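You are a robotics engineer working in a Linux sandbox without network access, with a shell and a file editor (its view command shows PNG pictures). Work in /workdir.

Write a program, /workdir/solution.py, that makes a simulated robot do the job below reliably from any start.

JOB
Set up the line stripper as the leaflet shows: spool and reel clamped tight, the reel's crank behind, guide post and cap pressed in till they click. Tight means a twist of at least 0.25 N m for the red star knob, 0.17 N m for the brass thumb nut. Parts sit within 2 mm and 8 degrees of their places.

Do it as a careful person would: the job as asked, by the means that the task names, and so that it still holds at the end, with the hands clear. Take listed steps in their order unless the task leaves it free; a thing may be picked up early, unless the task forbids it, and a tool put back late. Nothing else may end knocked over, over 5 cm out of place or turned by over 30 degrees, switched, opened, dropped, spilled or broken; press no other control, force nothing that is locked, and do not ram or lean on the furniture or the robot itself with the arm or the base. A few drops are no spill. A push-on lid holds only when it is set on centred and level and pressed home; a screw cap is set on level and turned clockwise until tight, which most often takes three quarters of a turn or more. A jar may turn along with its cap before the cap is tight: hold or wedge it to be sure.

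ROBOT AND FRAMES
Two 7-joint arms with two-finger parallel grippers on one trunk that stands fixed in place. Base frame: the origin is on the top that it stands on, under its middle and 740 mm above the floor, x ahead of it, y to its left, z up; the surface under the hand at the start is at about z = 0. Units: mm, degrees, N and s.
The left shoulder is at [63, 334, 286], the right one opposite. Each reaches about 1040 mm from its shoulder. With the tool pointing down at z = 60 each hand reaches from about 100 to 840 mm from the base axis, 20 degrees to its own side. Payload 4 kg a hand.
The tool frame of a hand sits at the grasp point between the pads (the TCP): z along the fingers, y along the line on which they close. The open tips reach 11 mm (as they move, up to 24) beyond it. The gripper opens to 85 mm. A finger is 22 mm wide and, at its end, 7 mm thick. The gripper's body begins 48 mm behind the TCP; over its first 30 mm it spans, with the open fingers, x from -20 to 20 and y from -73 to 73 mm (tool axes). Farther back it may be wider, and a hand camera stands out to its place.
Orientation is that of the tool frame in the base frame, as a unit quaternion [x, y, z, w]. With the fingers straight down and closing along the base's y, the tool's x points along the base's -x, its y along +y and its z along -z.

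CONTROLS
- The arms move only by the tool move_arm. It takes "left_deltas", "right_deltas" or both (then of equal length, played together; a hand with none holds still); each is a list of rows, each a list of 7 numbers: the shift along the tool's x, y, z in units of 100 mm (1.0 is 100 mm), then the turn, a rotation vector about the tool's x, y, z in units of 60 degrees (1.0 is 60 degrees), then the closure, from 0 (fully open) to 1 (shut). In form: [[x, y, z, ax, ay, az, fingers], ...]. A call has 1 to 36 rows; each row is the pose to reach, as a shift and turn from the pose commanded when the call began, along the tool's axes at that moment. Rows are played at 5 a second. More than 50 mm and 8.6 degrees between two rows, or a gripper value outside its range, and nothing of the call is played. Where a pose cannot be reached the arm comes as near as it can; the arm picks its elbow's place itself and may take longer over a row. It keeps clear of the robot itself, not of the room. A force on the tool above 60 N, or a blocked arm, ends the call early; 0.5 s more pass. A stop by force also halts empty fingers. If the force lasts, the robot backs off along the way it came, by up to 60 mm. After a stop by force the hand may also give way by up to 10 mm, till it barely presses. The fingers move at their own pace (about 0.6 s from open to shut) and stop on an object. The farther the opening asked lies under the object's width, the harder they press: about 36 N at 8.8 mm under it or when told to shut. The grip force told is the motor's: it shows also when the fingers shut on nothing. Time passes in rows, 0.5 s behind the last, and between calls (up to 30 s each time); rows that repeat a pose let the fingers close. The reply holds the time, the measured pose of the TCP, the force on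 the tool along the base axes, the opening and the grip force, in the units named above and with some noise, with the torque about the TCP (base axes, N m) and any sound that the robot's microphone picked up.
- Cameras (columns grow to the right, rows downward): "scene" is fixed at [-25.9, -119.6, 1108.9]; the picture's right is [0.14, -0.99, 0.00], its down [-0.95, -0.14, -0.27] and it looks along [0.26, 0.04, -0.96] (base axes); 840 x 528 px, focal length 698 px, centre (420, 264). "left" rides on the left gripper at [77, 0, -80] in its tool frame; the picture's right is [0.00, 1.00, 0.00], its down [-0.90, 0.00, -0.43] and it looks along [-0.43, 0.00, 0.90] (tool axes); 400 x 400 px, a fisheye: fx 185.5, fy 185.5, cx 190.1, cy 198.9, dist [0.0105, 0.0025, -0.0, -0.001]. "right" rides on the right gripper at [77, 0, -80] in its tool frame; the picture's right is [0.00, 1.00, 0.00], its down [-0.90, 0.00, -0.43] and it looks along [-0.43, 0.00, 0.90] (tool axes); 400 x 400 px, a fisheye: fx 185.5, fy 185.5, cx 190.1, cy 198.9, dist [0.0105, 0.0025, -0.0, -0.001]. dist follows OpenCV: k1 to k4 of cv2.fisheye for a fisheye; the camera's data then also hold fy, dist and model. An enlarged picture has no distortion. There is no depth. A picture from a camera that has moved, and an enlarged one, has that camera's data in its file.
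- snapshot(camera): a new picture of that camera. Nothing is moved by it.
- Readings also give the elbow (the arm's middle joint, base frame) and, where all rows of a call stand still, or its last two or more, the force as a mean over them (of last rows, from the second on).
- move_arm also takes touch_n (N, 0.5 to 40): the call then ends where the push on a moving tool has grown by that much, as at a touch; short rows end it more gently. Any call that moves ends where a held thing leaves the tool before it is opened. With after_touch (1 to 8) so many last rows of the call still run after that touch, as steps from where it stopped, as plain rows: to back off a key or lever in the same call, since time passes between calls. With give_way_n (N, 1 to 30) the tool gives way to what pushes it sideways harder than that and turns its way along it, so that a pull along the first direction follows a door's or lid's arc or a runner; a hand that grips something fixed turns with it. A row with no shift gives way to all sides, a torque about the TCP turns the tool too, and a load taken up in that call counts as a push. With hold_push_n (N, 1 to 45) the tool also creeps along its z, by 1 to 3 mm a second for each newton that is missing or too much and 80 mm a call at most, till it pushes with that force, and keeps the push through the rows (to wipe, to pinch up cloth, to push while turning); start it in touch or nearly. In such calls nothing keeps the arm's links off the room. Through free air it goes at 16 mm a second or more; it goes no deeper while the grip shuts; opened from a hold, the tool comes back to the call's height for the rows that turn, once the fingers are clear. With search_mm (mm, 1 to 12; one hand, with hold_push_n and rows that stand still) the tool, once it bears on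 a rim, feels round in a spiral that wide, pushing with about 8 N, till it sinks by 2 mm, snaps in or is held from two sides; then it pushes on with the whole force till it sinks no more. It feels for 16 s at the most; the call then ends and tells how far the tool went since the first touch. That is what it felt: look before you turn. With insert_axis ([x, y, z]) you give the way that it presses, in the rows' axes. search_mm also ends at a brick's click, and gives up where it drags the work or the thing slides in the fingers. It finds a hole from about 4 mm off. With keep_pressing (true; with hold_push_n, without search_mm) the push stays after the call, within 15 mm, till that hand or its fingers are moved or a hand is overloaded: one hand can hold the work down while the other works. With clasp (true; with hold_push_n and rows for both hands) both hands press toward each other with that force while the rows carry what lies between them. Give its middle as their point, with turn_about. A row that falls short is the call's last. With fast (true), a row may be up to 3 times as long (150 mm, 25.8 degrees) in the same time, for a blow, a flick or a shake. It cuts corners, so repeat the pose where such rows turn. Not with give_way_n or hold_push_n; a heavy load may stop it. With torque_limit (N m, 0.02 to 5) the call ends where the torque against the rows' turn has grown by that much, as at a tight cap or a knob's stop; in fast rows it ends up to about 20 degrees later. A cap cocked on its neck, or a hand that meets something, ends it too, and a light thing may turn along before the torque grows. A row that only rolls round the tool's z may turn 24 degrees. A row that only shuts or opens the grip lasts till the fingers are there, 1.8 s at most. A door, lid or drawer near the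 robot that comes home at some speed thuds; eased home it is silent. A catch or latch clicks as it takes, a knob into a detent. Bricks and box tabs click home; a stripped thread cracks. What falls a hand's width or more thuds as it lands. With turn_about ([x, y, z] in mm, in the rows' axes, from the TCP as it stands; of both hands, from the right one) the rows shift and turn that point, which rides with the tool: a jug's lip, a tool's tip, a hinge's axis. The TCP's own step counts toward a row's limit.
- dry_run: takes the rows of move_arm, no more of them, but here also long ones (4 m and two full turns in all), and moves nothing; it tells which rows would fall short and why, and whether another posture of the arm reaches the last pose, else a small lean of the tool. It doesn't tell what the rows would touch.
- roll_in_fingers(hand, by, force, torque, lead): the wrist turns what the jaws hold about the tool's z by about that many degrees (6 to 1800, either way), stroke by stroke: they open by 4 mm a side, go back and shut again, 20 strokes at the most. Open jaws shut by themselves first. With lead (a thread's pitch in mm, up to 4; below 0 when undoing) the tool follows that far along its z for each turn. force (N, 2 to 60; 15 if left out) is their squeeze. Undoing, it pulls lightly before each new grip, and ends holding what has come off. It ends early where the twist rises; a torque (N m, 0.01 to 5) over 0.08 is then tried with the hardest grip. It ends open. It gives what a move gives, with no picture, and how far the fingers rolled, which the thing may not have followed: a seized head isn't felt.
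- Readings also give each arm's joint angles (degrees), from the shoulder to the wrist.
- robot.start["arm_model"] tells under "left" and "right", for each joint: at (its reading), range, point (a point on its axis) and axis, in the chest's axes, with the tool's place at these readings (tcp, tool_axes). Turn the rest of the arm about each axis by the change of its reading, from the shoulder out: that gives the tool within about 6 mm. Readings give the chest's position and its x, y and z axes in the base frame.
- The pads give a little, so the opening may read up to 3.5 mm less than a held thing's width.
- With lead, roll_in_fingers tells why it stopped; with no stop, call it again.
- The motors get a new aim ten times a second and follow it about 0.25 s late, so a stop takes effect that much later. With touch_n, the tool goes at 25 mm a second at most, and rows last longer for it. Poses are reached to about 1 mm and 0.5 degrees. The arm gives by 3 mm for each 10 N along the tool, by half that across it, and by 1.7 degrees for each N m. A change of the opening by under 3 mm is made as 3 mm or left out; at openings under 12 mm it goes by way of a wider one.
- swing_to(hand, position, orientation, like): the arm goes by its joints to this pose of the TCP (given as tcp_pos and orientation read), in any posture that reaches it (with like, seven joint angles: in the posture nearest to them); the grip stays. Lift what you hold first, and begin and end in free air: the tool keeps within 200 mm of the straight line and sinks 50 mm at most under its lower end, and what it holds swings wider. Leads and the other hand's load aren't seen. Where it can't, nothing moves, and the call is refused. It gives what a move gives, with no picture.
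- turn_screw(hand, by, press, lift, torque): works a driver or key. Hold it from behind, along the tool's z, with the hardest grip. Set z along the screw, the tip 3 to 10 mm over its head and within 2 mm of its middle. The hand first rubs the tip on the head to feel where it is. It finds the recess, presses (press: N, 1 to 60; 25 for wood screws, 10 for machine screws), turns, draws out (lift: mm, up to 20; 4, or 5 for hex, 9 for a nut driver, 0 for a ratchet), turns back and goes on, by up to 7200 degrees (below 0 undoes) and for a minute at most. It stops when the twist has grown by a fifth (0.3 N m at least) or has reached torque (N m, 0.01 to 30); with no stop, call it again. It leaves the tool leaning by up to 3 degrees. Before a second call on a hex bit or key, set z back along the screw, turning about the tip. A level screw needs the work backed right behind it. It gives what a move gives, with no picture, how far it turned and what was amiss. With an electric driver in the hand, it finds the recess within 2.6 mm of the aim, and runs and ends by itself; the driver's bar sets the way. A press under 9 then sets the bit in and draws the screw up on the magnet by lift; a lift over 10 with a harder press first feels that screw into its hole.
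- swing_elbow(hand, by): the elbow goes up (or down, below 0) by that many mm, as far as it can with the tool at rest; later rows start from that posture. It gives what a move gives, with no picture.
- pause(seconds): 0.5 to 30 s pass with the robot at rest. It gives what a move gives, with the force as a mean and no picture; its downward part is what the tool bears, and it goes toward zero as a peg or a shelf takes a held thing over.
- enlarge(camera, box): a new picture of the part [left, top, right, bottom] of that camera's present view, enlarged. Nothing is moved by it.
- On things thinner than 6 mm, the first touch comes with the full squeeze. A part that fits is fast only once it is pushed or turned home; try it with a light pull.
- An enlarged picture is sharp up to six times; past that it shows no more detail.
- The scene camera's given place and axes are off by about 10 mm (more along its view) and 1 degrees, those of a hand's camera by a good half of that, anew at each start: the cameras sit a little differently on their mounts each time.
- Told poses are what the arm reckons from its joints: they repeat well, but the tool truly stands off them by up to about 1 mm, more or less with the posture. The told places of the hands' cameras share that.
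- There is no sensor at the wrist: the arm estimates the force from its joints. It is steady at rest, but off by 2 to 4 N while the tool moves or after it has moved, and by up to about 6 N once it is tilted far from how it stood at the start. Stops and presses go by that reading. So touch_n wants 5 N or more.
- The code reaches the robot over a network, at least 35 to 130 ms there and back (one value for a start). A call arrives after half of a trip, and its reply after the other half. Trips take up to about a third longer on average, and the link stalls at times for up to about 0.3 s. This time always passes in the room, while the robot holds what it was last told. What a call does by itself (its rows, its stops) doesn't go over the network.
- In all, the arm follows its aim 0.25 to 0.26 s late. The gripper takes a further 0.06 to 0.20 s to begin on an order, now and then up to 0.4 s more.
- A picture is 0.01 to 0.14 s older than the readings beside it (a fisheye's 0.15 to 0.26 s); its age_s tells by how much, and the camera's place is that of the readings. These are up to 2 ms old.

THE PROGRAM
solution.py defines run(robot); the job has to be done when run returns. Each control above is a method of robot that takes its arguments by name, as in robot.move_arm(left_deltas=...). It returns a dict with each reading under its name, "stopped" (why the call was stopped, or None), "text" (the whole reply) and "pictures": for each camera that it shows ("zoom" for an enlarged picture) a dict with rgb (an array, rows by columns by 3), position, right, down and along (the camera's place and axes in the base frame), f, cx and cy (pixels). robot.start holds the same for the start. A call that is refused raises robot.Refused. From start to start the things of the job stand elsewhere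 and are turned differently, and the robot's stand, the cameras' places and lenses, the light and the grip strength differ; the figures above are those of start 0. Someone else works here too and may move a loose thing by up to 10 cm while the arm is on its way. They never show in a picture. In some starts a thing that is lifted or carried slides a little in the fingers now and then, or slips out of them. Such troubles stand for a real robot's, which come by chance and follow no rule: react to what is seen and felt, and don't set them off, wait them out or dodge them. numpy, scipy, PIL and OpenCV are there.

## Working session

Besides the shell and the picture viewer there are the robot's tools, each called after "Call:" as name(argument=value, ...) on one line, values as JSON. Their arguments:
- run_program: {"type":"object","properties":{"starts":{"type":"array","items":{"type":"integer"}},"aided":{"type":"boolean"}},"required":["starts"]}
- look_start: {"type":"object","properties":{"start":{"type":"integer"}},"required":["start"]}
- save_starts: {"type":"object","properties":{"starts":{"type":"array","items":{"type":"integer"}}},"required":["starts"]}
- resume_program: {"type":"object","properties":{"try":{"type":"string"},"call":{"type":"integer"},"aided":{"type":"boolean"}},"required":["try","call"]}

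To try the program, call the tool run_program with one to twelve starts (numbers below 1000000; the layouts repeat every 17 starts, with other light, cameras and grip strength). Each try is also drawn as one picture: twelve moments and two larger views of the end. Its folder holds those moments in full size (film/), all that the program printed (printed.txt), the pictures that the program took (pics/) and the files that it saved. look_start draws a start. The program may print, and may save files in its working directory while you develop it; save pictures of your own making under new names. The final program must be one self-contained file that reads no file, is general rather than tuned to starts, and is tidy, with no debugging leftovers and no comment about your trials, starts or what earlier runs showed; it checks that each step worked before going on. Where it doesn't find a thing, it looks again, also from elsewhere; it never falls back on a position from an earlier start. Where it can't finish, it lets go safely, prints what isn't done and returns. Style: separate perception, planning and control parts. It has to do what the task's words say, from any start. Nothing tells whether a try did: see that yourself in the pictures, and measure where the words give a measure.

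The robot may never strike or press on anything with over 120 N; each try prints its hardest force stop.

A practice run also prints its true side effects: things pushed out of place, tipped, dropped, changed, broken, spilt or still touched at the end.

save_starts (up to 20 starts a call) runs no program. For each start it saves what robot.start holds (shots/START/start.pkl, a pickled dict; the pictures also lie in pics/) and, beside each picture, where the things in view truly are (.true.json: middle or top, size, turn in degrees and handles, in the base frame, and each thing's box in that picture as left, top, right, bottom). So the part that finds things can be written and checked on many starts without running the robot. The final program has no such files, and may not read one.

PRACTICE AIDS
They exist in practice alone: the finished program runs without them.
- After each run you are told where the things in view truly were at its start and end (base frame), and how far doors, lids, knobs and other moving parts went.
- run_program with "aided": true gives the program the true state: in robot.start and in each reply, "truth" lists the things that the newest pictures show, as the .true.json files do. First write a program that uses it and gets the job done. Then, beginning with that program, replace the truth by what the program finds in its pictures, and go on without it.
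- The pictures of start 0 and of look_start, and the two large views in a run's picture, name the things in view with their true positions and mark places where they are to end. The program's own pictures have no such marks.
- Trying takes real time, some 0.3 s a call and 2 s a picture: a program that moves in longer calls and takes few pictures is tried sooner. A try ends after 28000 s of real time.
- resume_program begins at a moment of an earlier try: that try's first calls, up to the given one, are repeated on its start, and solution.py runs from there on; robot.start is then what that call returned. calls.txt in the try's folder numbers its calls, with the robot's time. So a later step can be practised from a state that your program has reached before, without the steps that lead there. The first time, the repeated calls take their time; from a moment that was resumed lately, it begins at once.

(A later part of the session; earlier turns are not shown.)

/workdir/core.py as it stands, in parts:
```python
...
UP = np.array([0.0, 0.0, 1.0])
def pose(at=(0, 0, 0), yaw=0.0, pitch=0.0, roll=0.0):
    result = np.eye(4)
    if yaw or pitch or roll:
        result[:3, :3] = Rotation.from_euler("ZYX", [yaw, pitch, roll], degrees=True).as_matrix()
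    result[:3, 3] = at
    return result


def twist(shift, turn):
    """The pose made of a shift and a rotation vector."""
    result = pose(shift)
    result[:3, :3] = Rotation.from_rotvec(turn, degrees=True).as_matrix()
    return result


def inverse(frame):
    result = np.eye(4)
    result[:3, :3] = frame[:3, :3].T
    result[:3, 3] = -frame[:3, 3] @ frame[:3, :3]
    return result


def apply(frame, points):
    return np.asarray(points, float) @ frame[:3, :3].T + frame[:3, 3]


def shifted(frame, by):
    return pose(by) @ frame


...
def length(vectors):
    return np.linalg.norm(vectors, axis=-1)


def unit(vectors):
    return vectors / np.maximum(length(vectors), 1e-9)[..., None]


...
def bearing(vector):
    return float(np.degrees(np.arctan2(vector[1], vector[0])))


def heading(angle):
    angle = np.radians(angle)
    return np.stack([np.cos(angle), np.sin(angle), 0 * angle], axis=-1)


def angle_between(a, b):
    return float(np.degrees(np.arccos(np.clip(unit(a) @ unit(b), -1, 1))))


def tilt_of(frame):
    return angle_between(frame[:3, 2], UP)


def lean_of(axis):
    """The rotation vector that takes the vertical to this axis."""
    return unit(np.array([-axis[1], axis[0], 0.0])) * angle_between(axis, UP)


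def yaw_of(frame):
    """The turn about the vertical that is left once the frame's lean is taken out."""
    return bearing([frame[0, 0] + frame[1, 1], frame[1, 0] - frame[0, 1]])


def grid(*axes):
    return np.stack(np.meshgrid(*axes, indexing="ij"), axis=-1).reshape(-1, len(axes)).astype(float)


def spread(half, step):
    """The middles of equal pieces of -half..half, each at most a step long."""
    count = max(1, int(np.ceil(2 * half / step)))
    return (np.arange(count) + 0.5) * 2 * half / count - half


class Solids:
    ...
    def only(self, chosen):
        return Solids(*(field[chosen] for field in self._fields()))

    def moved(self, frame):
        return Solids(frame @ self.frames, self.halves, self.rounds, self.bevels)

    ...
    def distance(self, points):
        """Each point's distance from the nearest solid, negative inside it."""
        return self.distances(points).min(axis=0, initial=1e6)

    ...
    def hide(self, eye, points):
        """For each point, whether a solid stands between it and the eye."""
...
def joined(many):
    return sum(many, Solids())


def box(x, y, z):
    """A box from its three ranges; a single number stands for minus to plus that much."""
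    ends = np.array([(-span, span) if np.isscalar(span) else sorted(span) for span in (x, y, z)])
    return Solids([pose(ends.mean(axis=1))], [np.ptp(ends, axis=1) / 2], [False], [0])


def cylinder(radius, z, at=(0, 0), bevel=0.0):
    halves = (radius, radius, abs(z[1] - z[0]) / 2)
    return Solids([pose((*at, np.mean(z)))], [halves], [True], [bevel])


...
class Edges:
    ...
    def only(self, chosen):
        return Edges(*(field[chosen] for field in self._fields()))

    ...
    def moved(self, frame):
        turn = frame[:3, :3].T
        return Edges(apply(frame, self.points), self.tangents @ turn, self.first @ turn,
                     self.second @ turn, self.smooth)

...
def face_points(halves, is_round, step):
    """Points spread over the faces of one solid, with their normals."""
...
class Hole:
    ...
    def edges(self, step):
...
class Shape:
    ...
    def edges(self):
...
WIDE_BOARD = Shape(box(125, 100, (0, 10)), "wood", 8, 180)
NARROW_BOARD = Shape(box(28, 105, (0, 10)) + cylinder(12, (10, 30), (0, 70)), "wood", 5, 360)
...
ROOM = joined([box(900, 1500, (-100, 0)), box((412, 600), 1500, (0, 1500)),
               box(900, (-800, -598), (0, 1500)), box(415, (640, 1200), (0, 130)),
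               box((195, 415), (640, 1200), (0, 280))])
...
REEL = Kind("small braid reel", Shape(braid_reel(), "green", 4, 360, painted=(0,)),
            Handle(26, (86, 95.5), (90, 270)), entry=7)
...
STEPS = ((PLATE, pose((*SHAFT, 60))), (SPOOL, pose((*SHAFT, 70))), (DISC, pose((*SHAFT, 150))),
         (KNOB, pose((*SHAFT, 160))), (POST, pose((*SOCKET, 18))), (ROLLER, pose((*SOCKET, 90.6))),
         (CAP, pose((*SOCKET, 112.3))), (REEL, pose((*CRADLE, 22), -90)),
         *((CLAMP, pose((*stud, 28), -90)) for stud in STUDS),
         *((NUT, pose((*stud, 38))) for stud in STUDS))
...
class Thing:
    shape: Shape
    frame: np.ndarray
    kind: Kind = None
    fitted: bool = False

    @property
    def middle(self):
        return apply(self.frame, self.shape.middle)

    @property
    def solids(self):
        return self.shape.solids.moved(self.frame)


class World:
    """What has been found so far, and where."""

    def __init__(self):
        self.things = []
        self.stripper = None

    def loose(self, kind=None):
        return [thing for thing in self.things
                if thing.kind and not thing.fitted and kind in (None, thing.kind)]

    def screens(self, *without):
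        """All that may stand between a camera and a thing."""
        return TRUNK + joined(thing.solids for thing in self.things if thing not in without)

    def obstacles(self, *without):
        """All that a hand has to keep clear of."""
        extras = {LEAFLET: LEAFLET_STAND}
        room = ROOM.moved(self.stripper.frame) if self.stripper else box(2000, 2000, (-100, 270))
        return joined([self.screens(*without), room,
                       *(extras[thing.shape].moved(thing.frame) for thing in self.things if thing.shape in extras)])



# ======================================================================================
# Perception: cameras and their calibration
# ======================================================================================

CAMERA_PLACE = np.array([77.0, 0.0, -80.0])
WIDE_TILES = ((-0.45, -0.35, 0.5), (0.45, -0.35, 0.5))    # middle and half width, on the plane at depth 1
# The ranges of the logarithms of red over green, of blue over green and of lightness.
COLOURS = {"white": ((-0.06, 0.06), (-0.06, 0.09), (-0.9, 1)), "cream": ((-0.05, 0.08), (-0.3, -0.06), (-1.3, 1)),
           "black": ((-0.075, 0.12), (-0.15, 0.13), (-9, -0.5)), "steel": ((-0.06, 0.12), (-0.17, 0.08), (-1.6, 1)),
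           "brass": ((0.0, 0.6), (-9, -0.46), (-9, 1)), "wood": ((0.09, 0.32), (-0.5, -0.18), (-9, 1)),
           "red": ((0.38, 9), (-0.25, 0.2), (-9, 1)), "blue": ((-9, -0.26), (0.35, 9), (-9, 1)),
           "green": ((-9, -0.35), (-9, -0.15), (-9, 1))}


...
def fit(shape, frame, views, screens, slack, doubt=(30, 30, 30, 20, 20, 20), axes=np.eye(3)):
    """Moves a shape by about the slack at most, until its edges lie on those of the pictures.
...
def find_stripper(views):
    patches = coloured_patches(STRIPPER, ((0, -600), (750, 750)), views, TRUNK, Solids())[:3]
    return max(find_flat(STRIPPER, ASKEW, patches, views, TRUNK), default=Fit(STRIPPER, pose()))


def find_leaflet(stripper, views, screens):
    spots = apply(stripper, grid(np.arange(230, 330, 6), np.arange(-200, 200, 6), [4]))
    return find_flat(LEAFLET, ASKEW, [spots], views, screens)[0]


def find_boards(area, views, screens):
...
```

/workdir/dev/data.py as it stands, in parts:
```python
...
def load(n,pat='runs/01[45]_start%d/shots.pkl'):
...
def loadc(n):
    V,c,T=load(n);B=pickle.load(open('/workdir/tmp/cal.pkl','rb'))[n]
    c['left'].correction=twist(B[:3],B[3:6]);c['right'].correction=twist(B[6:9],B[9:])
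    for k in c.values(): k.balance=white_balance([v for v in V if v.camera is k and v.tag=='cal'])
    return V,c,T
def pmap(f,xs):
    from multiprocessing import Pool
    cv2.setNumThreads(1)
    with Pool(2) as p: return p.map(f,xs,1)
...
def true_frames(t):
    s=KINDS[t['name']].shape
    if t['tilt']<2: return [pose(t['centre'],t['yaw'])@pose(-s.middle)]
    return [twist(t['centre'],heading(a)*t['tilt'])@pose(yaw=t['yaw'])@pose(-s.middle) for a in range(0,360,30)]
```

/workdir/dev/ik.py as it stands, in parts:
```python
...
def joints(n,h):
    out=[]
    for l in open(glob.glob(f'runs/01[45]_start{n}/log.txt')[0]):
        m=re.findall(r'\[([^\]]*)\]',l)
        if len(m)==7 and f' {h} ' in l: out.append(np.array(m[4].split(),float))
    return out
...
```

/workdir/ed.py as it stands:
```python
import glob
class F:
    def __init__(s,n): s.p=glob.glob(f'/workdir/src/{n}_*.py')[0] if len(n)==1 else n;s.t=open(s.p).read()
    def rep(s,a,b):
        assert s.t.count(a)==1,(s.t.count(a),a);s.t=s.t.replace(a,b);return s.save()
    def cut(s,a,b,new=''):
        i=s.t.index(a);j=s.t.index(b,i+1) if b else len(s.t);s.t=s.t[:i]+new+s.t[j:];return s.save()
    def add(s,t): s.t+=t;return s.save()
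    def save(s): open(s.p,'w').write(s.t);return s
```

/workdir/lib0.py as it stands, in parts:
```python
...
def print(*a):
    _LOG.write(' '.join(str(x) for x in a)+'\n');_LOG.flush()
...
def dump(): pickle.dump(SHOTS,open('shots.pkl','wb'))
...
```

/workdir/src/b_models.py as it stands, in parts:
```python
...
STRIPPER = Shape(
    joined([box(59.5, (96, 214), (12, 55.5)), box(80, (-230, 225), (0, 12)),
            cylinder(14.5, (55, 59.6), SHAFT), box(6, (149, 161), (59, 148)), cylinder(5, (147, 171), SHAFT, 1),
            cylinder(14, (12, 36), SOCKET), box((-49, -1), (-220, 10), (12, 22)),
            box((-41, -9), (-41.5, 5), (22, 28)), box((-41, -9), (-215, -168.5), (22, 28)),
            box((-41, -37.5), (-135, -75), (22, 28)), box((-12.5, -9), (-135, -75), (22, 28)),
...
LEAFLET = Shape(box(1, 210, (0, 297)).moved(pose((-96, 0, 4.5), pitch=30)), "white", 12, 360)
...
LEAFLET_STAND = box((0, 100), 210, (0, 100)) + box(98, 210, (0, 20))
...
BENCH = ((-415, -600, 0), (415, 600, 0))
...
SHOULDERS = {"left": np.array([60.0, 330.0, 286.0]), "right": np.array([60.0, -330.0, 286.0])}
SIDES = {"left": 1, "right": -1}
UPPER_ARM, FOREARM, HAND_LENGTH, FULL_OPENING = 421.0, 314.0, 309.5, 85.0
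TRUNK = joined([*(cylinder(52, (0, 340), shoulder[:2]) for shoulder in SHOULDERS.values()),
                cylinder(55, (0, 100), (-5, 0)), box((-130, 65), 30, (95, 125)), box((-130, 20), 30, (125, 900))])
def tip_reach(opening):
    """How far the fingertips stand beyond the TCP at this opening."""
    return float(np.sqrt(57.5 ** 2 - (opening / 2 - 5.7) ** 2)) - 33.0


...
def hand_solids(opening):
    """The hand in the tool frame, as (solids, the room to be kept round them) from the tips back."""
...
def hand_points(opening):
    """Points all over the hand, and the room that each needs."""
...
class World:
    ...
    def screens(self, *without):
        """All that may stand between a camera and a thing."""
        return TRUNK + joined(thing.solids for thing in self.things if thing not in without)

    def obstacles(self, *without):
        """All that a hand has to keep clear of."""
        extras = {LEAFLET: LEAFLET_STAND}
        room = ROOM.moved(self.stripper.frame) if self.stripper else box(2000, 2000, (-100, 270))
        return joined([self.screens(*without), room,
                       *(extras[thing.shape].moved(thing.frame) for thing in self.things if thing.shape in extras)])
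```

```bash
cd /workdir && cat > src/e_planning.py <<'E'

# ======================================================================================
# Planning: reach, clearance, routes and viewpoints
# ======================================================================================

FINGERS_DOWN = pose(roll=180)
WRIST_RANGE = (251.0, 724.0)
LINK_RADIUS = 55.0
AMPLE_ROOM = 20.0


def tool_down(at, yaw, pitch=0.0, roll=0.0):
    """A tool pose. Yaw is the bearing of the camera's side; a positive pitch swings the tips that way."""
    return pose(at, yaw) @ FINGERS_DOWN @ pose(pitch=pitch, roll=roll)


def backed(tool, distance):
    return tool @ pose((0, 0, -distance))


def parking(hand, world):
    """Where an idle hand waits: high up, and well to the side of the stripper once that is found."""
    aside = 280.0 if world.stripper is None else max(280.0, SIDES[hand] * world.stripper.frame[1, 3] + 400)
    return tool_down((350, aside * SIDES[hand], 420), 0)


def wrist_of(tool):
    return tool[:3, 3] - HAND_LENGTH * tool[:3, 2]


def joints_of(hand, tool):
    """The posture with the elbow up: the shoulder's turn and pitch, the elbow's bend,
    the forearm's roll, the wrist's bend and the hand's roll."""
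    def corner(side, other_side, opposite):
        return math.degrees(math.acos(max(-1, min(1, (side ** 2 + other_side ** 2 - opposite ** 2)
                                                  / (2 * side * other_side)))))

    x, y, z = wrist_of(tool) - SHOULDERS[hand]
    span, turn = math.hypot(x, y, z), bearing((x, y))
    pitch = bearing((z, math.hypot(x, y))) - corner(UPPER_ARM, span, FOREARM)
    bend = 180 - corner(UPPER_ARM, FOREARM, span)
    wrist = pose(yaw=turn, pitch=pitch + bend).T @ tool
    return np.array([turn, pitch, bend, bearing(wrist[:2, 2]), bearing((wrist[2, 2], math.hypot(*wrist[:2, 2]))),
                     bearing((wrist[2, 0], -wrist[2, 1]))])


def elbow_at(hand, joints):
    return pose(SHOULDERS[hand], *joints[:2]) @ pose(UP * UPPER_ARM, 0, joints[2])


def tool_at(hand, joints):
    return elbow_at(hand, joints) @ pose(UP * FOREARM, *joints[3:5]) @ pose(UP * HAND_LENGTH, joints[5] + 180)


def swing_time(hand, start, goal):
    return float(np.abs(joints_of(hand, goal) - joints_of(hand, start)).max()) / 20


def reaches(hand, tool, slack=0.0):
    x, y, z = wrist_of(tool) - SHOULDERS[hand]
    if not WRIST_RANGE[0] - slack <= math.hypot(x, y, z) <= WRIST_RANGE[1] + slack or math.hypot(x, y) < 150 - slack:
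        return False
    turn, _, _, twisted, bent, rolled = np.abs(joints_of(hand, tool))
    return max(turn - 125, twisted - 110, bent - 110, 8 - bent, rolled - 163) < slack


def drawn_in(hand, tool):
    """The pose shifted level, toward or away from the shoulder, until the wrist is within its range."""
    span = wrist_of(tool) - SHOULDERS[hand]
    allowed = np.clip(length(span), *WRIST_RANGE)
    outward = span * (1, 1, 0)
    return shifted(tool, unit(outward) * np.sqrt(max(allowed ** 2 - span[2] ** 2, 0)) - outward)


def arm_solids(hand, tool, opening=FULL_OPENING):
    def link(start, end):
        return cylinder(LINK_RADIUS, (-40, length(end - start) + 40)).moved(twist(start, lean_of(end - start)))

    elbow, wrist = elbow_at(hand, joints_of(hand, tool))[:3, 3], wrist_of(tool)
    return joined([link(SHOULDERS[hand], elbow), link(elbow, wrist), link(apply(tool, (0, 0, -240)), wrist),
                   *(solids.moved(tool) for solids, _ in hand_solids(round(opening)))])


@dataclass
class Load:
    """A part in a hand, and its pose in the tool frame."""
    part: Thing
    in_tool: np.ndarray


@dataclass
class Route:
    """A straight way up, the stops of the swings across, and a straight way down."""
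    up: list
    across: list
    down: list


class Space:
    """The room in which one arm moves while the other is parked."""

    def __init__(self, hand, world, *without):
        other, = set(SIDES) - {hand}
        parked = parking(other, world)
        self.hand = hand
        self.obstacles = world.obstacles(*without) + arm_solids(other, parked) + cylinder(130, (-330, 60)).moved(parked)

    def hand_room(self, tool, opening):
        """By how much the hand and its arm clear everything, up to what counts as ample."""
        wrist, elbow = wrist_of(tool), elbow_at(self.hand, joints_of(self.hand, tool))[:3, 3]
        links = np.r_[np.linspace(elbow, wrist, 6), [wrist + 60 * tool[:3, 2]]]
        room = min(self.obstacles.distance(links).min() - LINK_RADIUS - 15, AMPLE_ROOM)
        for points, middle, radius, margin in hand_points(round(opening)):
            near = self.obstacles.near(apply(tool, middle), radius + margin + room)
            if len(near.frames):
                room = min(room, near.distance(apply(tool, points)).min() - margin)
        return room

    def thing_room(self, shape, frame):
        near = self.obstacles.near(apply(frame, shape.middle), shape.radius + AMPLE_ROOM)
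        return min(near.distance(apply(frame, shape.edges.points[::3])).min(), AMPLE_ROOM)

    def allows(self, tool, opening, room=0.0):
        return reaches(self.hand, tool) and self.hand_room(tool, opening) >= room

    def crowding(self, tools, opening):
        """A cost that grows as the hand comes near things in these poses; infinite if it cannot take them."""
        cost = 0.0
        for tool in tools:
            room = self.hand_room(tool, opening) if reaches(self.hand, tool) else -1
            if room < 0:
                return np.inf
            cost += 4 / (1 + room)
        return cost

    def route(self, start, goal, opening, load=None):
        """The route that leads to the goal at the lowest safe height, or None."""
        ends = min(self.hand_room(tool, opening) for tool in (start, goal))
        lowest = min(start[2, 3], goal[2, 3])
        for room, height in itertools.product((18, 8), np.arange(lowest, max(lowest + 1, 460), 20)):
            up, down = (self._ascent(tool, height) for tool in (start, goal))
            first, last = (joints_of(self.hand, leg[-1]) for leg in (up, down))
            swings = int(np.abs(last - first)[:3].max() / 50) + 1
            steps = int(np.abs(last - first) @ (0.3, 0.3, 0.3, 0.15, 0.15, 0.08) / swings) + 1
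            across = [tool_at(self.hand, joints) for joints in np.linspace(first, last, swings * steps + 1)]
            if (self._passable(across, opening, load, room)
                    and self._passable(up[1:] + down[1:], opening, None, min(0, ends - 1))):
                return Route(up, across[steps::steps], down[::-1])
        return None

    def _passable(self, tools, opening, load, room):
        return all(reaches(self.hand, tool, slack=5) and self.hand_room(tool, opening) >= room
                   and (load is None or self.thing_room(load.part.shape, tool @ load.in_tool) >= room)
                   for tool in tools)

    def _ascent(self, tool, height):
        rise = max(height - tool[2, 3], 0)
        steps = np.linspace(0, rise, int(np.ceil(rise / 25)) + 1)[1:]
        return [tool] + [drawn_in(self.hand, shifted(tool, UP * step)) for step in steps]


def calibration_poses(hand):
    """Poses high over the middle of the table, turned and tilted differently."""
    side = SIDES[hand]
    return [tool_down((x, y * side, z), yaw * side, pitch, roll * side) for x, y, z, yaw, pitch, roll in (
        (400, 200, 330, 40, 8, 0), (330, 130, 330, -10, 32, 0), (420, 40, 320, -40, -8, 12),
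        (380, 170, 320, -95, 28, 0), (330, 60, 330, -165, 0, 0), (420, 130, 320, -170, 12, -18))]


def viewpoint(space, screens, point, radius, distance, start, earlier=()):
    """A pose from which the camera sees the point: near the start, and unlike the earlier eyes."""
    options = []
    for yaw, pitch, aside, stretch in itertools.product(range(0, 360, 20), (0, -20, 20), (5, 25), (1, 1.3, 1.7)):
        tool = tool_down((0, 0, 0), yaw, pitch)
        sight = (tool @ pose(pitch=-aside))[:3, 2]
        tool[:3, 3] = point - stretch * distance * sight - tool[:3, :3] @ CAMERA_PLACE
        likeness = sum(max(0, 32 - angle_between(sight, point - eye)) for eye in earlier)
        way = 0.7 * swing_time(space.hand, start, tool)
        options.append((way + likeness / 2 + abs(pitch) / 20 + 10 * (stretch - 1), tool))
    spots = point + radius * np.r_[heading(np.arange(0, 360, 45)), [UP * 0]]
    best = (np.inf, None)
    for cost, tool in sorted(options, key=lambda option: option[0]):
        if cost >= best[0]:
            break
        if space.allows(tool, FULL_OPENING, AMPLE_ROOM):
            cost += 25 * screens.hide(apply(tool, CAMERA_PLACE), spots).mean()
            best = min(best, (cost, tool), key=lambda option: option[0])
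    return best[1]
E
cat > src/f_grasping.py <<'E'

# ======================================================================================
# Planning: grasps, transfers and screwing strokes
# ======================================================================================

HOVER = 55.0            # how far back along the fingers a hand stops before it goes for a part
STEEPEST = 57.0         # how far from the vertical the fingers may point
PAD_HALF_WIDTH = 11.0
RELEASE_GAP = 7.0
PLACE_BACKS = (0, 12, 30, HOVER)


@dataclass
class Grasps:
    """Ways to hold a kind of part: the tool's poses in the part's frame, the widths, how poor each hold is,
    and a number shared by the holds that differ only in where the pads touch."""
    tools: np.ndarray
    widths: np.ndarray
    costs: np.ndarray
    groups: np.ndarray


@lru_cache(maxsize=None)
def grasps_of(kind):
    rows = []
    for group, (handle, slant) in enumerate(itertools.product(kind.handles, range(-180, 180, 5))):
        low, high = handle.z
        reach = tip_reach(handle.width)
        lines = grid(handle.lines, [0], (low + high) / 2 + spread((high - low) / 2, 0.5))
        for aside, depth in itertools.product((0, -3, 3, -6, 6), (-1, 0, 1, 2, 3, 4, 6, 8, 11)):
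            tool = tool_down(UP * (low + high) / 2, 0, slant) @ pose((aside, 0, depth - reach))
            x, _, z = apply(inverse(tool), lines).T
            on_pad = np.clip(np.minimum(PAD_HALF_WIDTH - np.abs(x), reach - z) / 3, 0, 1)
            held = 0.5 * on_pad.reshape(len(handle.lines), -1).sum(axis=1).min()
            if held >= 2.5:
                rows += [(pose(yaw=yaw) @ tool, handle.width, handle.cost + 40 / held + abs(aside) / 10,
                          360 * group + yaw) for yaw in handle.yaws]
    return Grasps(*(np.array(column) for column in zip(*rows)))


def fingertips(tools, widths):
    """Points along the ends of both fingers, for each of these poses and openings."""
    spots = grid((-PAD_HALF_WIDTH, 0, PAD_HALF_WIDTH), (-1, 1), [1])
    sizes = np.stack([np.ones_like(widths), widths / 2 + 7, tip_reach(widths)], axis=-1)
    return (spots * sizes[..., None, :]) @ tools[:, :3, :3].transpose(0, 2, 1) + tools[:, None, :3, 3]


@dataclass
class Target:
    """Where a part is to go: any of these poses, reached straight down from the entry height."""
    frames: np.ndarray
    costs: np.ndarray
    floor: float
    steepest: float
    entry: float = 0.0
    turn: float = 0.0           # how far it is then turned clockwise, still in the same grip


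def seat_target(kind, seat):
    middle = kind.shape.middle
    flips = [pose()] + [pose(middle, roll=180) @ pose(-middle)] * kind.reversible
    frames = np.array([seat @ pose(UP * kind.stays_up, yaw) @ flip
                       for yaw in range(0, 360, kind.shape.period or 15) for flip in flips])
    return Target(frames, np.zeros(len(frames)), 0.0, kind.slant, kind.entry - kind.stays_up, 90 * bool(kind.lead))


def bench_target(kind, spot, lying):
    """A spot of the bench as a target. Where the fingers would touch first, the part may fall the last bit."""
    shape = kind.shape
    spins = range(0, 360, 15) if lying else [0]
    attitudes = [pose(yaw=yaw, pitch=90 * lying) @ pose(yaw=spin) @ pose(-shape.middle)
                 for yaw in range(0, 360, 30) for spin in spins]
    frames, costs = zip(*((shifted(attitude, spot + UP * (fall - shape.lowest(attitude))), fall * (1 + lying))
                          for attitude in attitudes for fall in (0, 1.5, 3)))
    return Target(np.array(frames), np.array(costs), 0.0, STEEPEST)


@dataclass
class Transfer:
    """One hand takes a part, with the tool at this pose in the part's frame, and brings it to the goal."""
    part: Thing
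    hand: str
    grasp: np.ndarray
    width: float
    opening: float
    goal: np.ndarray
    target: Target
    cost: float


class TransferPlanner:
    """Plans the moves of one part, from the pose given or else from where it is."""

    def __init__(self, world, part, frame=None, without=(), shunned=()):
        self.world, self.part = world, part
        self.frame = part.frame if frame is None else frame
        self.spaces = {hand: Space(hand, world, part, *without) for hand in SIDES}
        self.grasps = grasps_of(part.kind)
        self.shunned = shunned      # tool poses that have failed on this part
        self._picks, self._placings = {}, {}

    @cached_property
    def _candidates(self):
        """(cost, number) of the grasps that come from above and leave room for the fingertips, the best first."""
        tools = self.frame @ self.grasps.tools
        tilts = np.degrees(np.arccos(np.clip(-tools[:, 2, 2], -1, 1)))
        numbers = np.flatnonzero((tilts < STEEPEST) & (np.abs(tools[:, 2, 1]) < 0.6))
        tools = tools[numbers]
        near = self.world.obstacles(self.part).near(apply(self.frame, self.part.shape.middle), 100)
        near = near.only([any((frame == space.obstacles.frames).all(axis=(1, 2)).any()
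                              for space in self.spaces.values()) for frame in near.frames])
        tips = fingertips(tools, self.grasps.widths[numbers])
        room = near.distance(tips).reshape(tips.shape[:2]).min(axis=1)
        costs = self.grasps.costs[numbers] + tilts[numbers] / 15 + 10 * np.abs(tools[:, 2, 1]) + 4 / np.clip(room, 1, 4)
        for failed in self.shunned:
            costs += 15 * ((tools[:, :3, :3] * failed[:3, :3]).sum(axis=1) ** 2 > 0.9).all(axis=1)
        return sorted(zip(costs[room > 1.2], numbers[room > 1.2]))

    def _pick(self, hand, number):
        """The cost of taking the part with this grasp, and the opening to come with."""
        if (hand, number) not in self._picks:
            space, width = self.spaces[hand], self.grasps.widths[number]
            tool = self.frame @ self.grasps.tools[number]
            lift = space.crowding([shifted(tool, UP * rise) for rise in (0.5, 20, 50)], width)
            options = [(np.inf, width)]
            if lift < np.inf and self._clears_part(number):
                way = [backed(tool, back) for back in (1, 5, 15, 30, HOVER)]
                options = [(lift + 40 / gap + space.crowding(way, width + gap), width + gap) for gap in (14, 6)]
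            self._picks[hand, number] = min(options)
        return self._picks[hand, number]

    def _clears_part(self, number):
        tool, opening = self.grasps.tools[number], round(self.grasps.widths[number] + 6)
        return all(self.part.shape.solids.distance(apply(tool, points)).min() >= margin + 0.5
                   for points, _, _, margin in hand_points(opening))

    def _placing(self, hand, tool, width, target):
        """The cost of lowering the part with the tool into this pose, letting go and drawing back."""
        key = (hand, width, np.rint(20 * tool + 0.123).astype(int).tobytes())
        if key not in self._placings:
            space, axis = self.spaces[hand], target.frames[0, :3, 3]
            turned = [turned_about(tool, axis, -angle) for angle in np.arange(0, target.turn + 1, 30)]
            lowered = [shifted(tool, UP * rise) for rise in np.linspace(target.entry + 20, 0, 3, endpoint=False)]
            cost = space.crowding([backed(turned[-1], back) for back in PLACE_BACKS], width + RELEASE_GAP)
            self._placings[key] = cost if cost == np.inf else cost + space.crowding(lowered + turned, width)
        return self._placings[key]

    def can_pick(self):
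        tried = Counter()
        for _, number in self._candidates:
            tried[self.grasps.groups[number]] += 1
            if tried[self.grasps.groups[number]] <= 2 and any(self._pick(hand, number)[0] < 25 for hand in SIDES):
                return True
        return False

    def to(self, target):
        """The best transfer to the target, or None."""
        best, least, tried = None, np.inf, Counter()
        for cost, number in self._candidates:
            if cost + 6 >= least:
                break
            grasp, width, group = self.grasps.tools[number], self.grasps.widths[number], self.grasps.groups[number]
            tools = target.frames @ grasp
            tilts = np.degrees(np.arccos(np.clip(-tools[:, 2, 2], -1, 1)))
            goals = np.flatnonzero((tilts < target.steepest + 1) & (np.abs(tools[:, 2, 1]) < 0.1))
            goals = goals[fingertips(tools[goals], width)[..., 2].min(axis=1) > 1.2]
            if tried[group] >= 2 or not len(goals):
                continue
            tried[group] += 1
            costs = cost + target.costs + tilts / 8
            for hand, goal in itertools.product(SIDES, goals[costs[goals] + 6 < least]):
                total, opening = self._pick(hand, number)
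                total += costs[goal]
                if total < least and reaches(hand, tools[goal]):
                    total += swing_time(hand, self.frame @ grasp, tools[goal]) / 5
                    total += self._placing(hand, tools[goal], width, target)
                    if total < least:
                        least = total
                        best = Transfer(self.part, hand, grasp, width, opening, target.frames[goal], target, total)
        return best

    def to_bench(self, onward, lying=False):
        """A transfer to a free spot of the bench, from where the part can go on to the onward target.
        If it is laid on its side there, it will be stood up first."""
        kind = self.part.kind
        for spot in free_spots(self.world, self.part, onward.frames[0, :3, 3]) if self.can_pick() else ():
            transfer = self.to(bench_target(kind, spot, lying))
            following = bench_target(kind, spot, False) if lying else onward
            if transfer and TransferPlanner(self.world, self.part, transfer.goal).to(following):
                return transfer
        return None


def free_spots(world, part, destination, count=6):
    """Spots of the bare bench with room for the part and a hand, the handiest first."""
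    spots = apply(world.stripper.frame, grid(np.arange(-200, 330, 20), np.arange(-480, 560, 20), [0]))
    room = world.obstacles(part).only(world.obstacles(part).frames[:, 2, 3] > 0).distance(spots + UP * 5)
    room -= part.shape.radius
    cramped = sum(np.maximum(260 - length((spots - shoulder)[:, :2]), 0) for shoulder in SHOULDERS.values())
    costs = (length(spots - part.middle) + length(spots - destination) + 2 * cramped - 12 * np.minimum(room, 70)
             + 4 * np.maximum(160 - length(spots), 0))
    chosen = []
    for index in np.argsort(costs):
        if room[index] > 15 and len(chosen) < count and all(length(spots[index] - spot) > 90 for spot in chosen):
            chosen.append(spots[index])
    return chosen


@dataclass
class Strokes:
    """How a hand turns a part down its thread: from this pose, clockwise by the sweep, again and again."""
    hand: str
    start: np.ndarray
    sweep: float
    opening: float


def plan_strokes(world, part, seat):
    """The longest and most upright strokes for which there is room, or None."""
    handle, shape = part.kind.handles[0], part.shape
    opening = 2 * length(shape.edges.points[:, :2]).max() + RELEASE_GAP
    yaws = yaw_of(part.frame) - np.arange(0, 360, 15)
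    stride = (shape.period or 15) // 15
    options = []
    for hand, slant, raised in itertools.product(SIDES, (0, 6, -6, 10, -10, 15, -15), (0, 2)):
        space = Space(hand, world, part)
        at = seat[:3, 3] + UP * (handle.z[0] - 0.5 + raised)
        tools = [backed(tool_down(at, yaw, slant), tip_reach(handle.width)) for yaw in yaws]
        rolls = [abs(joints_of(hand, tool)[5]) for tool in tools]
        costs = [space.crowding([tool, backed(tool, HOVER)], opening) + max(roll - 95, 0) / 8
                 for tool, roll in zip(tools, rolls)] * 2
        for first, count in itertools.product(range(0, len(yaws), stride), range(4, 13, stride)):
            cost = max(costs[first:first + count + 1]) + 60 / count + abs(slant) / 3 + raised
            options.append((cost, Strokes(hand, tools[first], 15 * count, opening)))
    cost, strokes = min(options, key=lambda option: option[0])
    return strokes if cost < np.inf else None
E
cat > tmp/e.py <<'E'
from ed import F
F('a').rep("import itertools\n","import itertools\nimport math\nfrom collections import Counter\n").cut("def pose(at","def twist",'''def pose(at=(0, 0, 0), yaw=0.0, pitch=0.0, roll=0.0):
    (cy, sy), (cp, sp), (cr, sr) = ((math.cos(angle), math.sin(angle)) for angle in map(math.radians, (yaw, pitch, roll)))
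    return np.array([[cy * cp, cy * sp * sr - sy * cr, cy * sp * cr + sy * sr, at[0]],
                     [sy * cp, sy * sp * sr + cy * cr, sy * sp * cr - cy * sr, at[1]],
                     [-sp, cp * sr, cp * cr, at[2]],
                     [0, 0, 0, 1]])


''').rep("def turn_of(frame):",'''def turned_about(frame, point, yaw):
    return pose(point, yaw) @ pose(-point) @ frame


def turn_of(frame):''').rep("return float(np.degrees(np.arctan2(vector[1], vector[0])))","return math.degrees(math.atan2(vector[1], vector[0]))")
b=F('b')
b.rep("    yaws: tuple = tuple(range(0, 360, 15))\n","    yaws: tuple = tuple(range(0, 360, 15))\n    lines: tuple = (0,)         # where across the pads it touches them\n    cost: float = 0\n")
b.rep("    handle: Handle\n","    handles: list\n").rep("    slants: tuple = (0, 10, 20)  # angles between the fingers and its axis at which it may be fitted\n","    slant: float = 20           # how far the fingers may lean while it is fitted\n")
import re
b.t=re.sub(r"(Handle\(\d.*\)), entry",r"[\1], entry",b.t);b.save()
b.rep("slants=(25, 32, 40)","slant=40")
b.rep("return float(np.sqrt(57.5 ** 2 - (opening / 2 - 5.7) ** 2)) - 33.0","return np.sqrt(57.5 ** 2 - (opening / 2 - 5.7) ** 2) - 33.0")
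b.cut("def hand_points","@dataclass(eq=False)\nclass Thing",'''def hand_points(opening):
    """For each piece of the hand: points all over it, their middle and radius, and the room to be kept."""
    def surface(halves, is_round, step):
        if is_round:
            return face_points(halves, True, step).points
        points = grid(*(np.linspace(-half, half, int(2 * half / step) + 2) for half in halves))
        return points[np.isclose(np.abs(points), halves).any(axis=1)]

    pieces = []
    for (solids, margin), step in zip(hand_solids(opening), (6, 10, 13)):
        points = np.concatenate([apply(frame, surface(halves, is_round, step))
                                 for frame, halves, is_round, _ in solids])
        middle = (points.min(axis=0) + points.max(axis=0)) / 2
        pieces.append((points, middle, length(points - middle).max(), margin))
    return pieces


''')
E
python3 tmp/e.py 2>&1 || PYTHONPATH=. python3 tmp/e.py; grep -n "Handle(" src/b_models.py
cat > tmp/w.py <<'E'
# builds worlds for offline planning tests
from dev.data import *
def job(n):
    V,c,T=loadc(n);W=[v for v in V if v.tag in('cal','survey')]
    S=find_stripper(W);scr=TRUNK+STRIPPER.solids.moved(S.frame);L=find_leaflet(S.frame,W,scr);scr+=(LEAFLET.solids+LEAFLET_STAND).moved(L.frame)
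    B=find_boards(apply(S.frame,BENCH),W,scr)
    tr=np.array([round((S.frame[0,3]-35)/50)*50+35,round(S.frame[1,3]/50)*50,0])
    s=f'{n} {tr[:2]} survey {S.frame[:2,3]-tr[:2]} {yaw_of(S.frame):.2f}'
    for h in SIDES:
        C=[v for v in V if v.tag=='stripper' and v.camera.hand==h]
        for d in (.01,30):
            f=fit(STRIPPER,S.frame,C,TRUNK,2,(30,30,d,.001,.001,20));s+=f' |{h[0]}{len(C)} {f.frame[:3,3]-tr} {yaw_of(f.frame):.2f}'
    print(s,flush=True)
    return n,(S.frame,L.frame,[b.frame for b in B])
if __name__=='__main__': pickle.dump(dict(pmap(job,ALL)),open('tmp/furn.pkl','wb'))
E
timeout 550 ./py tmp/w.py
```

```text
70:             [Handle(56, (0, 10), QUARTERS)], entry=111, reversible=True, slant=40)
74:             [Handle(34, (69, 80), QUARTERS)], entry=101)
76:            [Handle(56, (0, 10))], entry=21, reversible=True)
78:            [Handle(39.5, (4, 15.5), tuple(range(0, 360, 60)))], entry=11, stays_up=9, lead=1.5, tight=0.25)
82:            [Handle(16, (46, 72))], entry=18, stays_up=1.5, clicks=True)
86:              [Handle(30, (0, 20))], entry=33, reversible=True)
89:           [Handle(18, (0, 13))], entry=11, stays_up=1.5, clicks=True)
91:            [Handle(26, (86, 95.5), (90, 270))], entry=7)
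93:             [Handle(22, (0, 10), (0, 180))], entry=19, reversible=True)
95:           [Handle(24.5, (4, 14))], entry=9, stays_up=7, lead=1.0, tight=0.17)
1 [285 100] survey [ 0.13 -0.22] 0.11 |l4 [ 0.12 -0.2 -0. ] 0.17 |l4 [ 0.06 -0.16 -0.81] 0.12 |r4 [ 0.12 0.05 -0. ] 0.07 |r4 [ 0.21 0.08 -0.56] 0.09
0 [285 0] survey [-0.08 0.29] 0.05 |l3 [-0.34 0.02 -0. ] -0.01 |l3 [-0.37 -0.09 -1.03] -0.01 |r4 [ 0.14 0.58 -0. ] 0.01 |r4 [-0.21 0.53 -1.32] -0.07
2 [285 0] survey [-0.07 -0.12] 0.04 |l3 [-0.16 -0.53 -0. ] -0.02 |l3 [-0.32 -0.55 -0.83] -0.07 |r4 [-0.04 0.19 -0. ] -0.09 |r4 [-0.03 0.19 -0.05] -0.09
3 [285 -50] survey [-0.07 -0.35] 0.06 |l4 [-0.31 -0.15 -0. ] -0.02 |l4 [-0.39 -0.22 -0.31] -0.03 |r4 [-0.05 -0.22 -0. ] 0.06 |r4 [-0.04 -0.22 -0.13] 0.06
5 [285 100] survey [ 0.03 -0.11] -0.07 |l4 [-0.89 0.6 -0. ] 0.21 |l4 [-1.09 0.43 -2.49] 0.03 |r4 [-0.39 0.43 -0. ] -0.17 |r4 [-0.53 -0.09 -1.76] -0.18
4 [ 285 -200] survey [ 0.48 -0.12] 0.09 |l3 [-0.13 0.36 -0. ] 0.02 |l3 [-0.13 0.09 -1.04] 0.03 |r4 [ 0.65 0.11 -0. ] 0.01 |r4 [ 0.61 0.08 -0.32] -0.00
6 [235 150] survey [-0.08 -0.26] 0.13 |l4 [-0.38 -0.12 -0. ] 0.09 |l4 [-0.41 -0.12 -0.18] 0.09 |r4 [-0.2 -0.28 -0. ] 0.08 |r4 [-0.18 -0.23 -0.19] 0.07
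7 [ 285 -100] survey [0.43 0.84] 0.05 |l4 [ 0.14 0.58 -0. ] -0.03 |l4 [ 0.03 0.37 -1.17] -0.06 |r4 [-0.05 0.68 -0. ] 0.00 |r4 [-0.3 0.59 -1.65] -0.05
8 [285 0] survey [ 0.73 -0.01] 0.10 |l3 [ 0.37 -0.28 -0. ] -0.03 |l3 [ 0.35 -0.21 -0.82] -0.03 |r4 [ 0.34 0.23 -0. ] 0.05 |r4 [ 0.36 0.33 -0.91] 0.04
9 [ 285 -100] survey [ 0.07 -0.31] 0.06 |l4 [-0.15 -0.34 -0. ] 0.04 |l4 [-0.17 -0.42 -0.36] 0.03 |r4 [ 0.12 -0.24 -0. ] 0.02 |r4 [-0.01 -0.2 -0.85] 0.03
10 [285 100] survey [0.4 0.97] 0.10 |l4 [-0. 0.46 -0. ] 0.13 |l4 [-0.08 0.59 -0.6 ] 0.10 |r4 [ 0.85 1.04 -0. ] 0.03 |r4 [ 0.76 1.11 -0.73] 0.04
11 [285 100] survey [ 0.01 -0.53] 0.23 |l4 [-0.32 -0.93 -0. ] 0.01 |l4 [-0.29 -0.98 0.32] 0.03 |r4 [ 0.66 -0.29 -0. ] 0.16 |r4 [ 0.64 -0.33 0.33] 0.14
13 [ 235 -150] survey [0.83 0.5 ] 0.09 |l4 [ 0.3 0.36 -0. ] 0.15 |l4 [ 0.24 0.29 -0.77] 0.13 |r4 [ 0.74 0.56 -0. ] 0.12 |r4 [ 0.66 0.47 -0.96] 0.13
12 [ 285 -200] survey [ 0.34 -0.41] -0.01 |l2 [ 0.11 -0.11 -0. ] -0.03 |l2 [-0.27 -0.79 -1.02] -0.04 |r4 [ 0.46 -0.4 -0. ] 0.09 |r4 [ 0.42 -0.39 -0.15] 0.08
15 [ 285 -100] survey [0.35 1.07] 0.06 |l4 [ 0.15 0.38 -0. ] 0.05 |l4 [ 0.06 0.24 -0.82] 0.03 |r4 [-0.18 0.81 -0. ] 0.11 |r4 [-0.32 0.81 -1.61] 0.04
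```

```bash
cd /workdir && cat > tmp/e.py <<'E'
from ed import F
b=F('b')
b.rep("tuple(range(0, 360, 60)))]","tuple(range(0, 360, 60)), (-8, 8))]")
b.cut("class World:",None,'''class World:
    """What has been found so far, and where."""

    def __init__(self, things=()):
        self.things = list(things)

    @property
    def stripper(self):
        return next((thing for thing in self.things if thing.shape is STRIPPER), None)

    def without(self, *things):
        return World(thing for thing in self.things if thing not in things)

    def loose(self, kind=None):
        return [thing for thing in self.things
                if thing.kind and not thing.fitted and kind in (None, thing.kind)]

    def seats(self, kind):
        return [self.stripper.frame @ seat for other, seat in STEPS if other is kind]

    @property
    def ground(self):
        """What a part may lie on, apart from the bench."""
        return joined(thing.solids for thing in self.things if not thing.kind)

    @property
    def screens(self):
        """All that may stand between a camera and a thing."""
        return TRUNK + joined(thing.solids for thing in self.things)

    @property
    def obstacles(self):
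        """All that a hand has to keep clear of."""
        room = ROOM.moved(self.stripper.frame) if self.stripper else box(2000, 2000, (-100, 270))
        stands = (LEAFLET_STAND.moved(thing.frame) for thing in self.things if thing.shape is LEAFLET)
        return joined([self.screens, room, *stands])
''')
b.rep("    fitted: bool = False\n","    fitted: bool = False\n    missed: tuple = ()          # the tool's poses in grasps that have failed on it\n")
F('e').rep("world, *without):","world):").rep("world.obstacles(*without)","world.obstacles")
f=F('f')
f.cut("    def __init__(self, world, part, frame","        self._picks,",'''    def __init__(self, world, part, frame=None):
        self.world, self.part = world.without(part), part
        self.frame = part.frame if frame is None else frame
        self.spaces = {hand: Space(hand, self.world) for hand in SIDES}
        self.grasps = grasps_of(part.kind)
''')
f.cut("        near = self.world.obstacles(self.part)","        tips =","        near = self.world.obstacles.near(apply(self.frame, self.part.shape.middle), 100)\n")
f.rep("in self.shunned:","in self.part.missed:")
f.rep("    room = world.obstacles(part).only(world.obstacles(part).frames[:, 2, 3] > 0).distance(spots + UP * 5)\n    room -= part.shape.radius\n",
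"    standing = world.obstacles.only(world.obstacles.frames[:, 2, 3] > 0)\n    room = standing.distance(spots + UP * 5) - part.shape.radius\n")
f.rep("@dataclass\nclass Strokes:",'''def set_aside(world, part):
    planner, onward = TransferPlanner(world, part), seat_target(part.kind, world.seats(part.kind)[-1])
    return planner.to_bench(onward) or planner.to_bench(onward, lying=True)


def hindrances(world, part, seat):
    """The loose parts that lie where this part goes, or that could not be taken once it is there."""
    fitted = Thing(part.shape, seat)
    later = World([*world.without(part).things, fitted])
    for other in later.loose():
        gap = fitted.solids.distance(apply(other.frame, other.shape.edges.points)).min()
        if gap < 6 or gap < 100 and not TransferPlanner(later, other).can_pick():
            yield other


def plan_transfer(world, part, seat):
    """The next transfer on the way to getting the part onto its seat, or None.
    It may have to be set down in between, or another part be moved first."""
    def options():
        yield from (set_aside(world, other) for other in hindrances(world, part, seat))
        yield TransferPlanner(world, part).to(seat_target(part.kind, seat))
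        yield set_aside(world, part)
        for other in world.without(part).loose():
            if length(other.middle - part.middle) < 180 and TransferPlanner(world.without(other), part).can_pick():
                yield set_aside(world, other)

    return next(filter(None, options()), None)


@dataclass
class Strokes:''').rep("Space(hand, world, part)","Space(hand, world.without(part))")
E
PYTHONPATH=. python3 tmp/e.py
cat > dev/plan.py <<'E'
from dev.data import *
FU=pickle.load(open('tmp/furn.pkl','rb'));FI=pickle.load(open('tmp/fits.pkl','rb'))
def world_of(n):
    S,L,B=FU[n];w=World([Thing(STRIPPER,S),Thing(LEAFLET,L)]+[Thing(s,f) for s,f in zip((WIDE_BOARD,WIDE_BOARD,NARROW_BOARD),B)])
    T=pickle.load(open(sorted(glob.glob('runs/01[45]_start%d/shots.pkl'%n))[-1],'rb'))['truth']
    for t in T:
        if t['name'] in KINDS:
            k=KINDS[t['name']];F=true_frames(t)[0]
            for m,u,I,G,sc in FI:
                if m==n and u==t and (t['tilt']>2 or k is REEL): F=G
            w.things.append(Thing(k.shape,F,k))
    return w
def job(n):
    w=world_of(n);s=f'{n}:';t00=time.time();at={h:parking(h,w) for h in SIDES}
    for k,seat in STEPS:
        seat=w.stripper.frame@seat
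        for it in range(5):
            part=min(w.loose(k),key=lambda p:length(p.middle-seat[:3,3]))
            t0=time.time();tr=plan_transfer(w,part,seat)
            if tr is None: s+=f' {k.name.split()[-1]} NONE';break
            pick=tr.part.frame@tr.grasp;pl=tr.goal@tr.grasp;direct=tr.target.entry>0
            s+=f" {'' if direct else '*'}{tr.part.kind.name.split()[-1][:4]}:{tr.hand[0]}{tr.cost:.0f}"
            a,b=(round(180-tilt_of(x)) for x in (pick,pl))
            if a or b: s+=f'({a},{b})'
            if tr.opening-tr.width<10: s+='n'
            if not direct: s+=str(tr.goal[:2,3].round())
            if time.time()-t0>5: s+=f'[{time.time()-t0:.0f}s]'
            if not Space(tr.hand,w).route(at[tr.hand],backed(pick,HOVER),tr.opening): s+=' NOROUTE1'
            if not Space(tr.hand,w.without(tr.part)).route(pick,shifted(pl,UP*(tr.target.entry+20)),tr.width,Load(tr.part,inverse(tr.grasp))): s+=' NOROUTE2'
            tr.part.frame=tr.goal
            if direct: break
        part.frame=seat;part.fitted=True
        if k.lead:
            st=plan_strokes(w,part,seat)
            s+=' NOSTROKE' if st is None else f'/{st.hand[0]}{st.sweep},{180-tilt_of(st.start):.0f},{st.start[2,3]:.0f}'
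    print(s,f'{time.time()-t00:.0f}s',flush=True)
if __name__=='__main__': pmap(job,[int(a) for a in sys.argv[1:]] or ALL)
E
timeout 550 ./py dev/plan.py 0 3
```

```text
0: plat:l29(30,30) spool NONE disc:r20(9,10) knob:l14/l180,0,186 post:l9 *roll:l33(47,45)[425. 180.][10s] roll:l12[6s] cap:r15[8s] reel:r12(1,0) *clam:r26(15,15)[ 105. -120.] clam:l23(5,5) clam:r21 nut:r16[12s]/l180,6,65 nut:r16/l165,6,65 59s
3: plat:l27(13,30) spool NONE disc:r17 knob:l16(5,5)/l180,0,186 post:l9 roll:l12 *cap:r38(57,35)[425. 122.][18s] *cap:l34(40,50)[425. 150.][13s] cap:l15[12s] reel:r12(1,0) clam:r21 clam:r24(10,10) nut:l21(26,0)[21s] NOROUTE2/l180,6,65 nut:r20(15,15)/l165,6,65 88s
```

```bash
cd /workdir && cat > tmp/e.py <<'E'
from ed import F
f=F('f')
f.rep("    return Grasps(*(np.array(column) for column in zip(*rows)))\n",'''    tools, widths, costs, groups = (np.array(column) for column in zip(*rows))
    clear = kind.shape.solids.distance(fingertips(tools, widths)).reshape(len(rows), -1).min(axis=1) > 2
    return Grasps(tools[clear], widths[clear], costs[clear], groups[clear])
''')
f.rep("        best, least, tried = None, np.inf, Counter()\n","        best, least, hopeless, tried = None, np.inf, np.inf, Counter()\n").rep("if cost + 6 >= least:","if cost > hopeless:").rep("goals[costs[goals] + 6 < least]","goals[costs[goals] < hopeless]").rep("                        least = total\n","                        least, hopeless = total, (total + costs[goal]) / 2 - 3\n")
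E
PYTHONPATH=. python3 tmp/e.py; timeout 570 ./py dev/plan.py
```

```text
1: plat:r28(30,30) spoo:l13 disc:l22(15,15) knob:l14/l180,0,186 post:r9 roll:l12 cap:r15[6s] reel:r12(2,0) clam:r21 clam:r21 nut:r16[10s]/l180,6,65 nut:l24(20,20) NOROUTE1/r180,6,65 38s
0: plat:l29(30,30) spoo:l13 disc:r20(9,10) knob:l14/l180,0,186 post:l9 *roll:l33(47,45)[425. 180.] roll:l12 cap:r15[6s] reel:r12(1,0) *clam:r26(15,15)[ 105. -120.] clam:l23(5,5) clam:r21 nut:r16[6s]/l180,6,65 nut:r16/l165,6,65 38s
2: plat:l29(30,30) spoo:l15(9,0) disc:l17 knob:l19(14,0)/l180,0,186 post:l9 roll:r12 cap:r15[5s] *nut:l16[ 125. -100.][11s] reel:r12(1,0) clam:r21 clam:r21 nut:l16/l180,6,65 nut:r17/l165,6,65 36s
4: plat:r26(21,30) spoo:l14 disc:r24(4,20) NOROUTE1 NOROUTE2 knob:l14/r180,0,186 post:l9 *roll:l33(46,45)[ 105. -120.][6s] roll:l13(5,5) cap:l15 reel:r13(1,0) clam:r23(5,5) clam:r25(15,15) nut:r19(5,5)/l180,6,65 nut:r19(10,10)/r60,15,67 30s
3: plat:l27(13,30) spoo:l13 disc:r17 knob:l16(5,5)/l180,0,186 post:l9 roll:l12 *cap:r38(57,35)[425. 122.][22s] *cap:l34(40,50)[425. 150.][7s] cap:l15[6s] reel:r12(1,0) clam:r21 clam:r24(10,10) nut:l21(26,0)[20s] NOROUTE2/l180,6,65 nut:r20(15,15)/l165,6,65 69s
6: plat:r29(30,30) spoo:l13 disc:l17 knob:l18(10,10)/r180,0,186 post:l9 roll:r13[5s] cap:r15[7s] reel:r12(2,0) clam:r21 clam:r21 nut:r16[8s]/r165,6,65 nut:r17[6s]/r180,6,65 35s
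5: plat:l29(30,30) spoo:l13 disc:l17 knob:l25(20,20)/l180,0,186 post:l9 *roll:r12(5,5)[ 95. 120.] *roll:r28(40,50)[105. 120.] roll:r13(5,5) cap:r15 *nut:l17[125. -80.][9s] reel:r12(2,0) clam:r24(10,10) clam:r21 nut:r21(10,10)[8s]/l180,6,65 nut:l16[5s]/r180,6,65 46s
7: plat:l27(12,30) spoo:l13 disc:l17 knob:r23(10,10)/l180,0,186 post:r9 roll:l13(5,5) cap:r15[6s] reel:r12(1,0) clam:r28(15,15) *clam:r25(10,10)[ 105. -119.][6s] clam:l23(5,5) nut:r19(10,10)/l180,6,65 nut:r20(10,10)/l165,6,65 30s
8: plat:l28(30,30) spoo:l13 disc:l17 knob:l18(27,0)/l180,0,186 post:l9 roll:l12 cap:r15[6s] reel:r12 *clam:r30(25,25)[ 106. -120.] clam:l24(5,5) *clam:r37(40,40)[ 106. -120.] clam:l24(5,5) nut:r45(40,15)n/l180,6,65 nut:r16/l165,6,65 29s
9: plat:r28(30,30) spoo:l14 disc:r37(33,15) NOROUTE1 NOROUTE2 knob:l14/l180,0,186 post:r9 roll:r12 cap:r15[5s] reel:r12(1,0) clam:r21 *clam:r24(10,10)[ 105. -120.] clam:l23(5,5) nut:l22(20,20) NOROUTE1 NOROUTE2/l180,6,65 nut:r20(10,10)/l165,6,65 27s
10: plat:l33(40,30) spoo:l13 disc:l17 knob:l21(15,15)/l180,0,186 post:l9 roll:l14(5,5) cap:r15 reel:r12(1,0) clam:r21 clam:r21 nut:r16/l180,6,65 nut:l18(5,5) NOROUTE1 NOROUTE2/r180,6,65 21s
12: plate NONE spoo:l13 disc:l17 knob:r14/r180,0,186 post:l9 roll:r12 cap:r15 reel:r12(1,0) clam:r23(5,5) *clam:r20[ 505. -580.] clam:r27(20,20) *nut:r27(20,20)[ 125. -460.] nut:r18(5,5)/l180,6,65 nut:r21(20,20)/r60,15,67 17s
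11: plat:l31(30,30) spoo:l13 disc:l22(15,15) knob:l14/l180,0,186 post:l9 roll:l12 cap:r15 reel:r12 clam:r21 clam:r21 nut:l19(10,10)[6s]/l180,6,65 nut:r16/r180,6,65 23s
15: plat:r27(16,30) spoo:l14 disc:r19(5,5) knob:l16(5,5)/l180,0,186 post:l9 roll:l22(21,15) cap:r15 *nut:l17[125. -99.][6s] reel:r12(1,0) clam:r23(5,5) *clam:r21[ 426. -319.] clam:l24(5,5) nut:l20(5,5)/l180,6,65 nut:l16/l165,6,65 29s
13: plat:l29(30,30) spoo:l13 disc:r24(20,20) knob:l18(10,10)/l120,0,186 post:l9 roll:l17(20,20) cap:r15 reel:r14(10,10) *clam:l38(40,50)[ 51. -150.][6s] NOROUTE2 *clam:l14(15,15)[ 51. -150.] *clam:l14(15,15)[ 51. -150.] *clam:l14(15,15)[ 51. -150.] *clam:l14(15,15)[ 51. -150.] *clam:l38(45,45)[ 51. -150.][6s] NOROUTE2 *clam:l14(15,15)[ 51. -150.] *clam:l14(15,15)[ 51. -150.] *clam:l14(15,15)[ 51. -150.] *clam:l14(15,15)[ 51. -150.] nut:r18(5,5)/l180,6,65 nut:r23(20,20)/l105,6,65 57s
```

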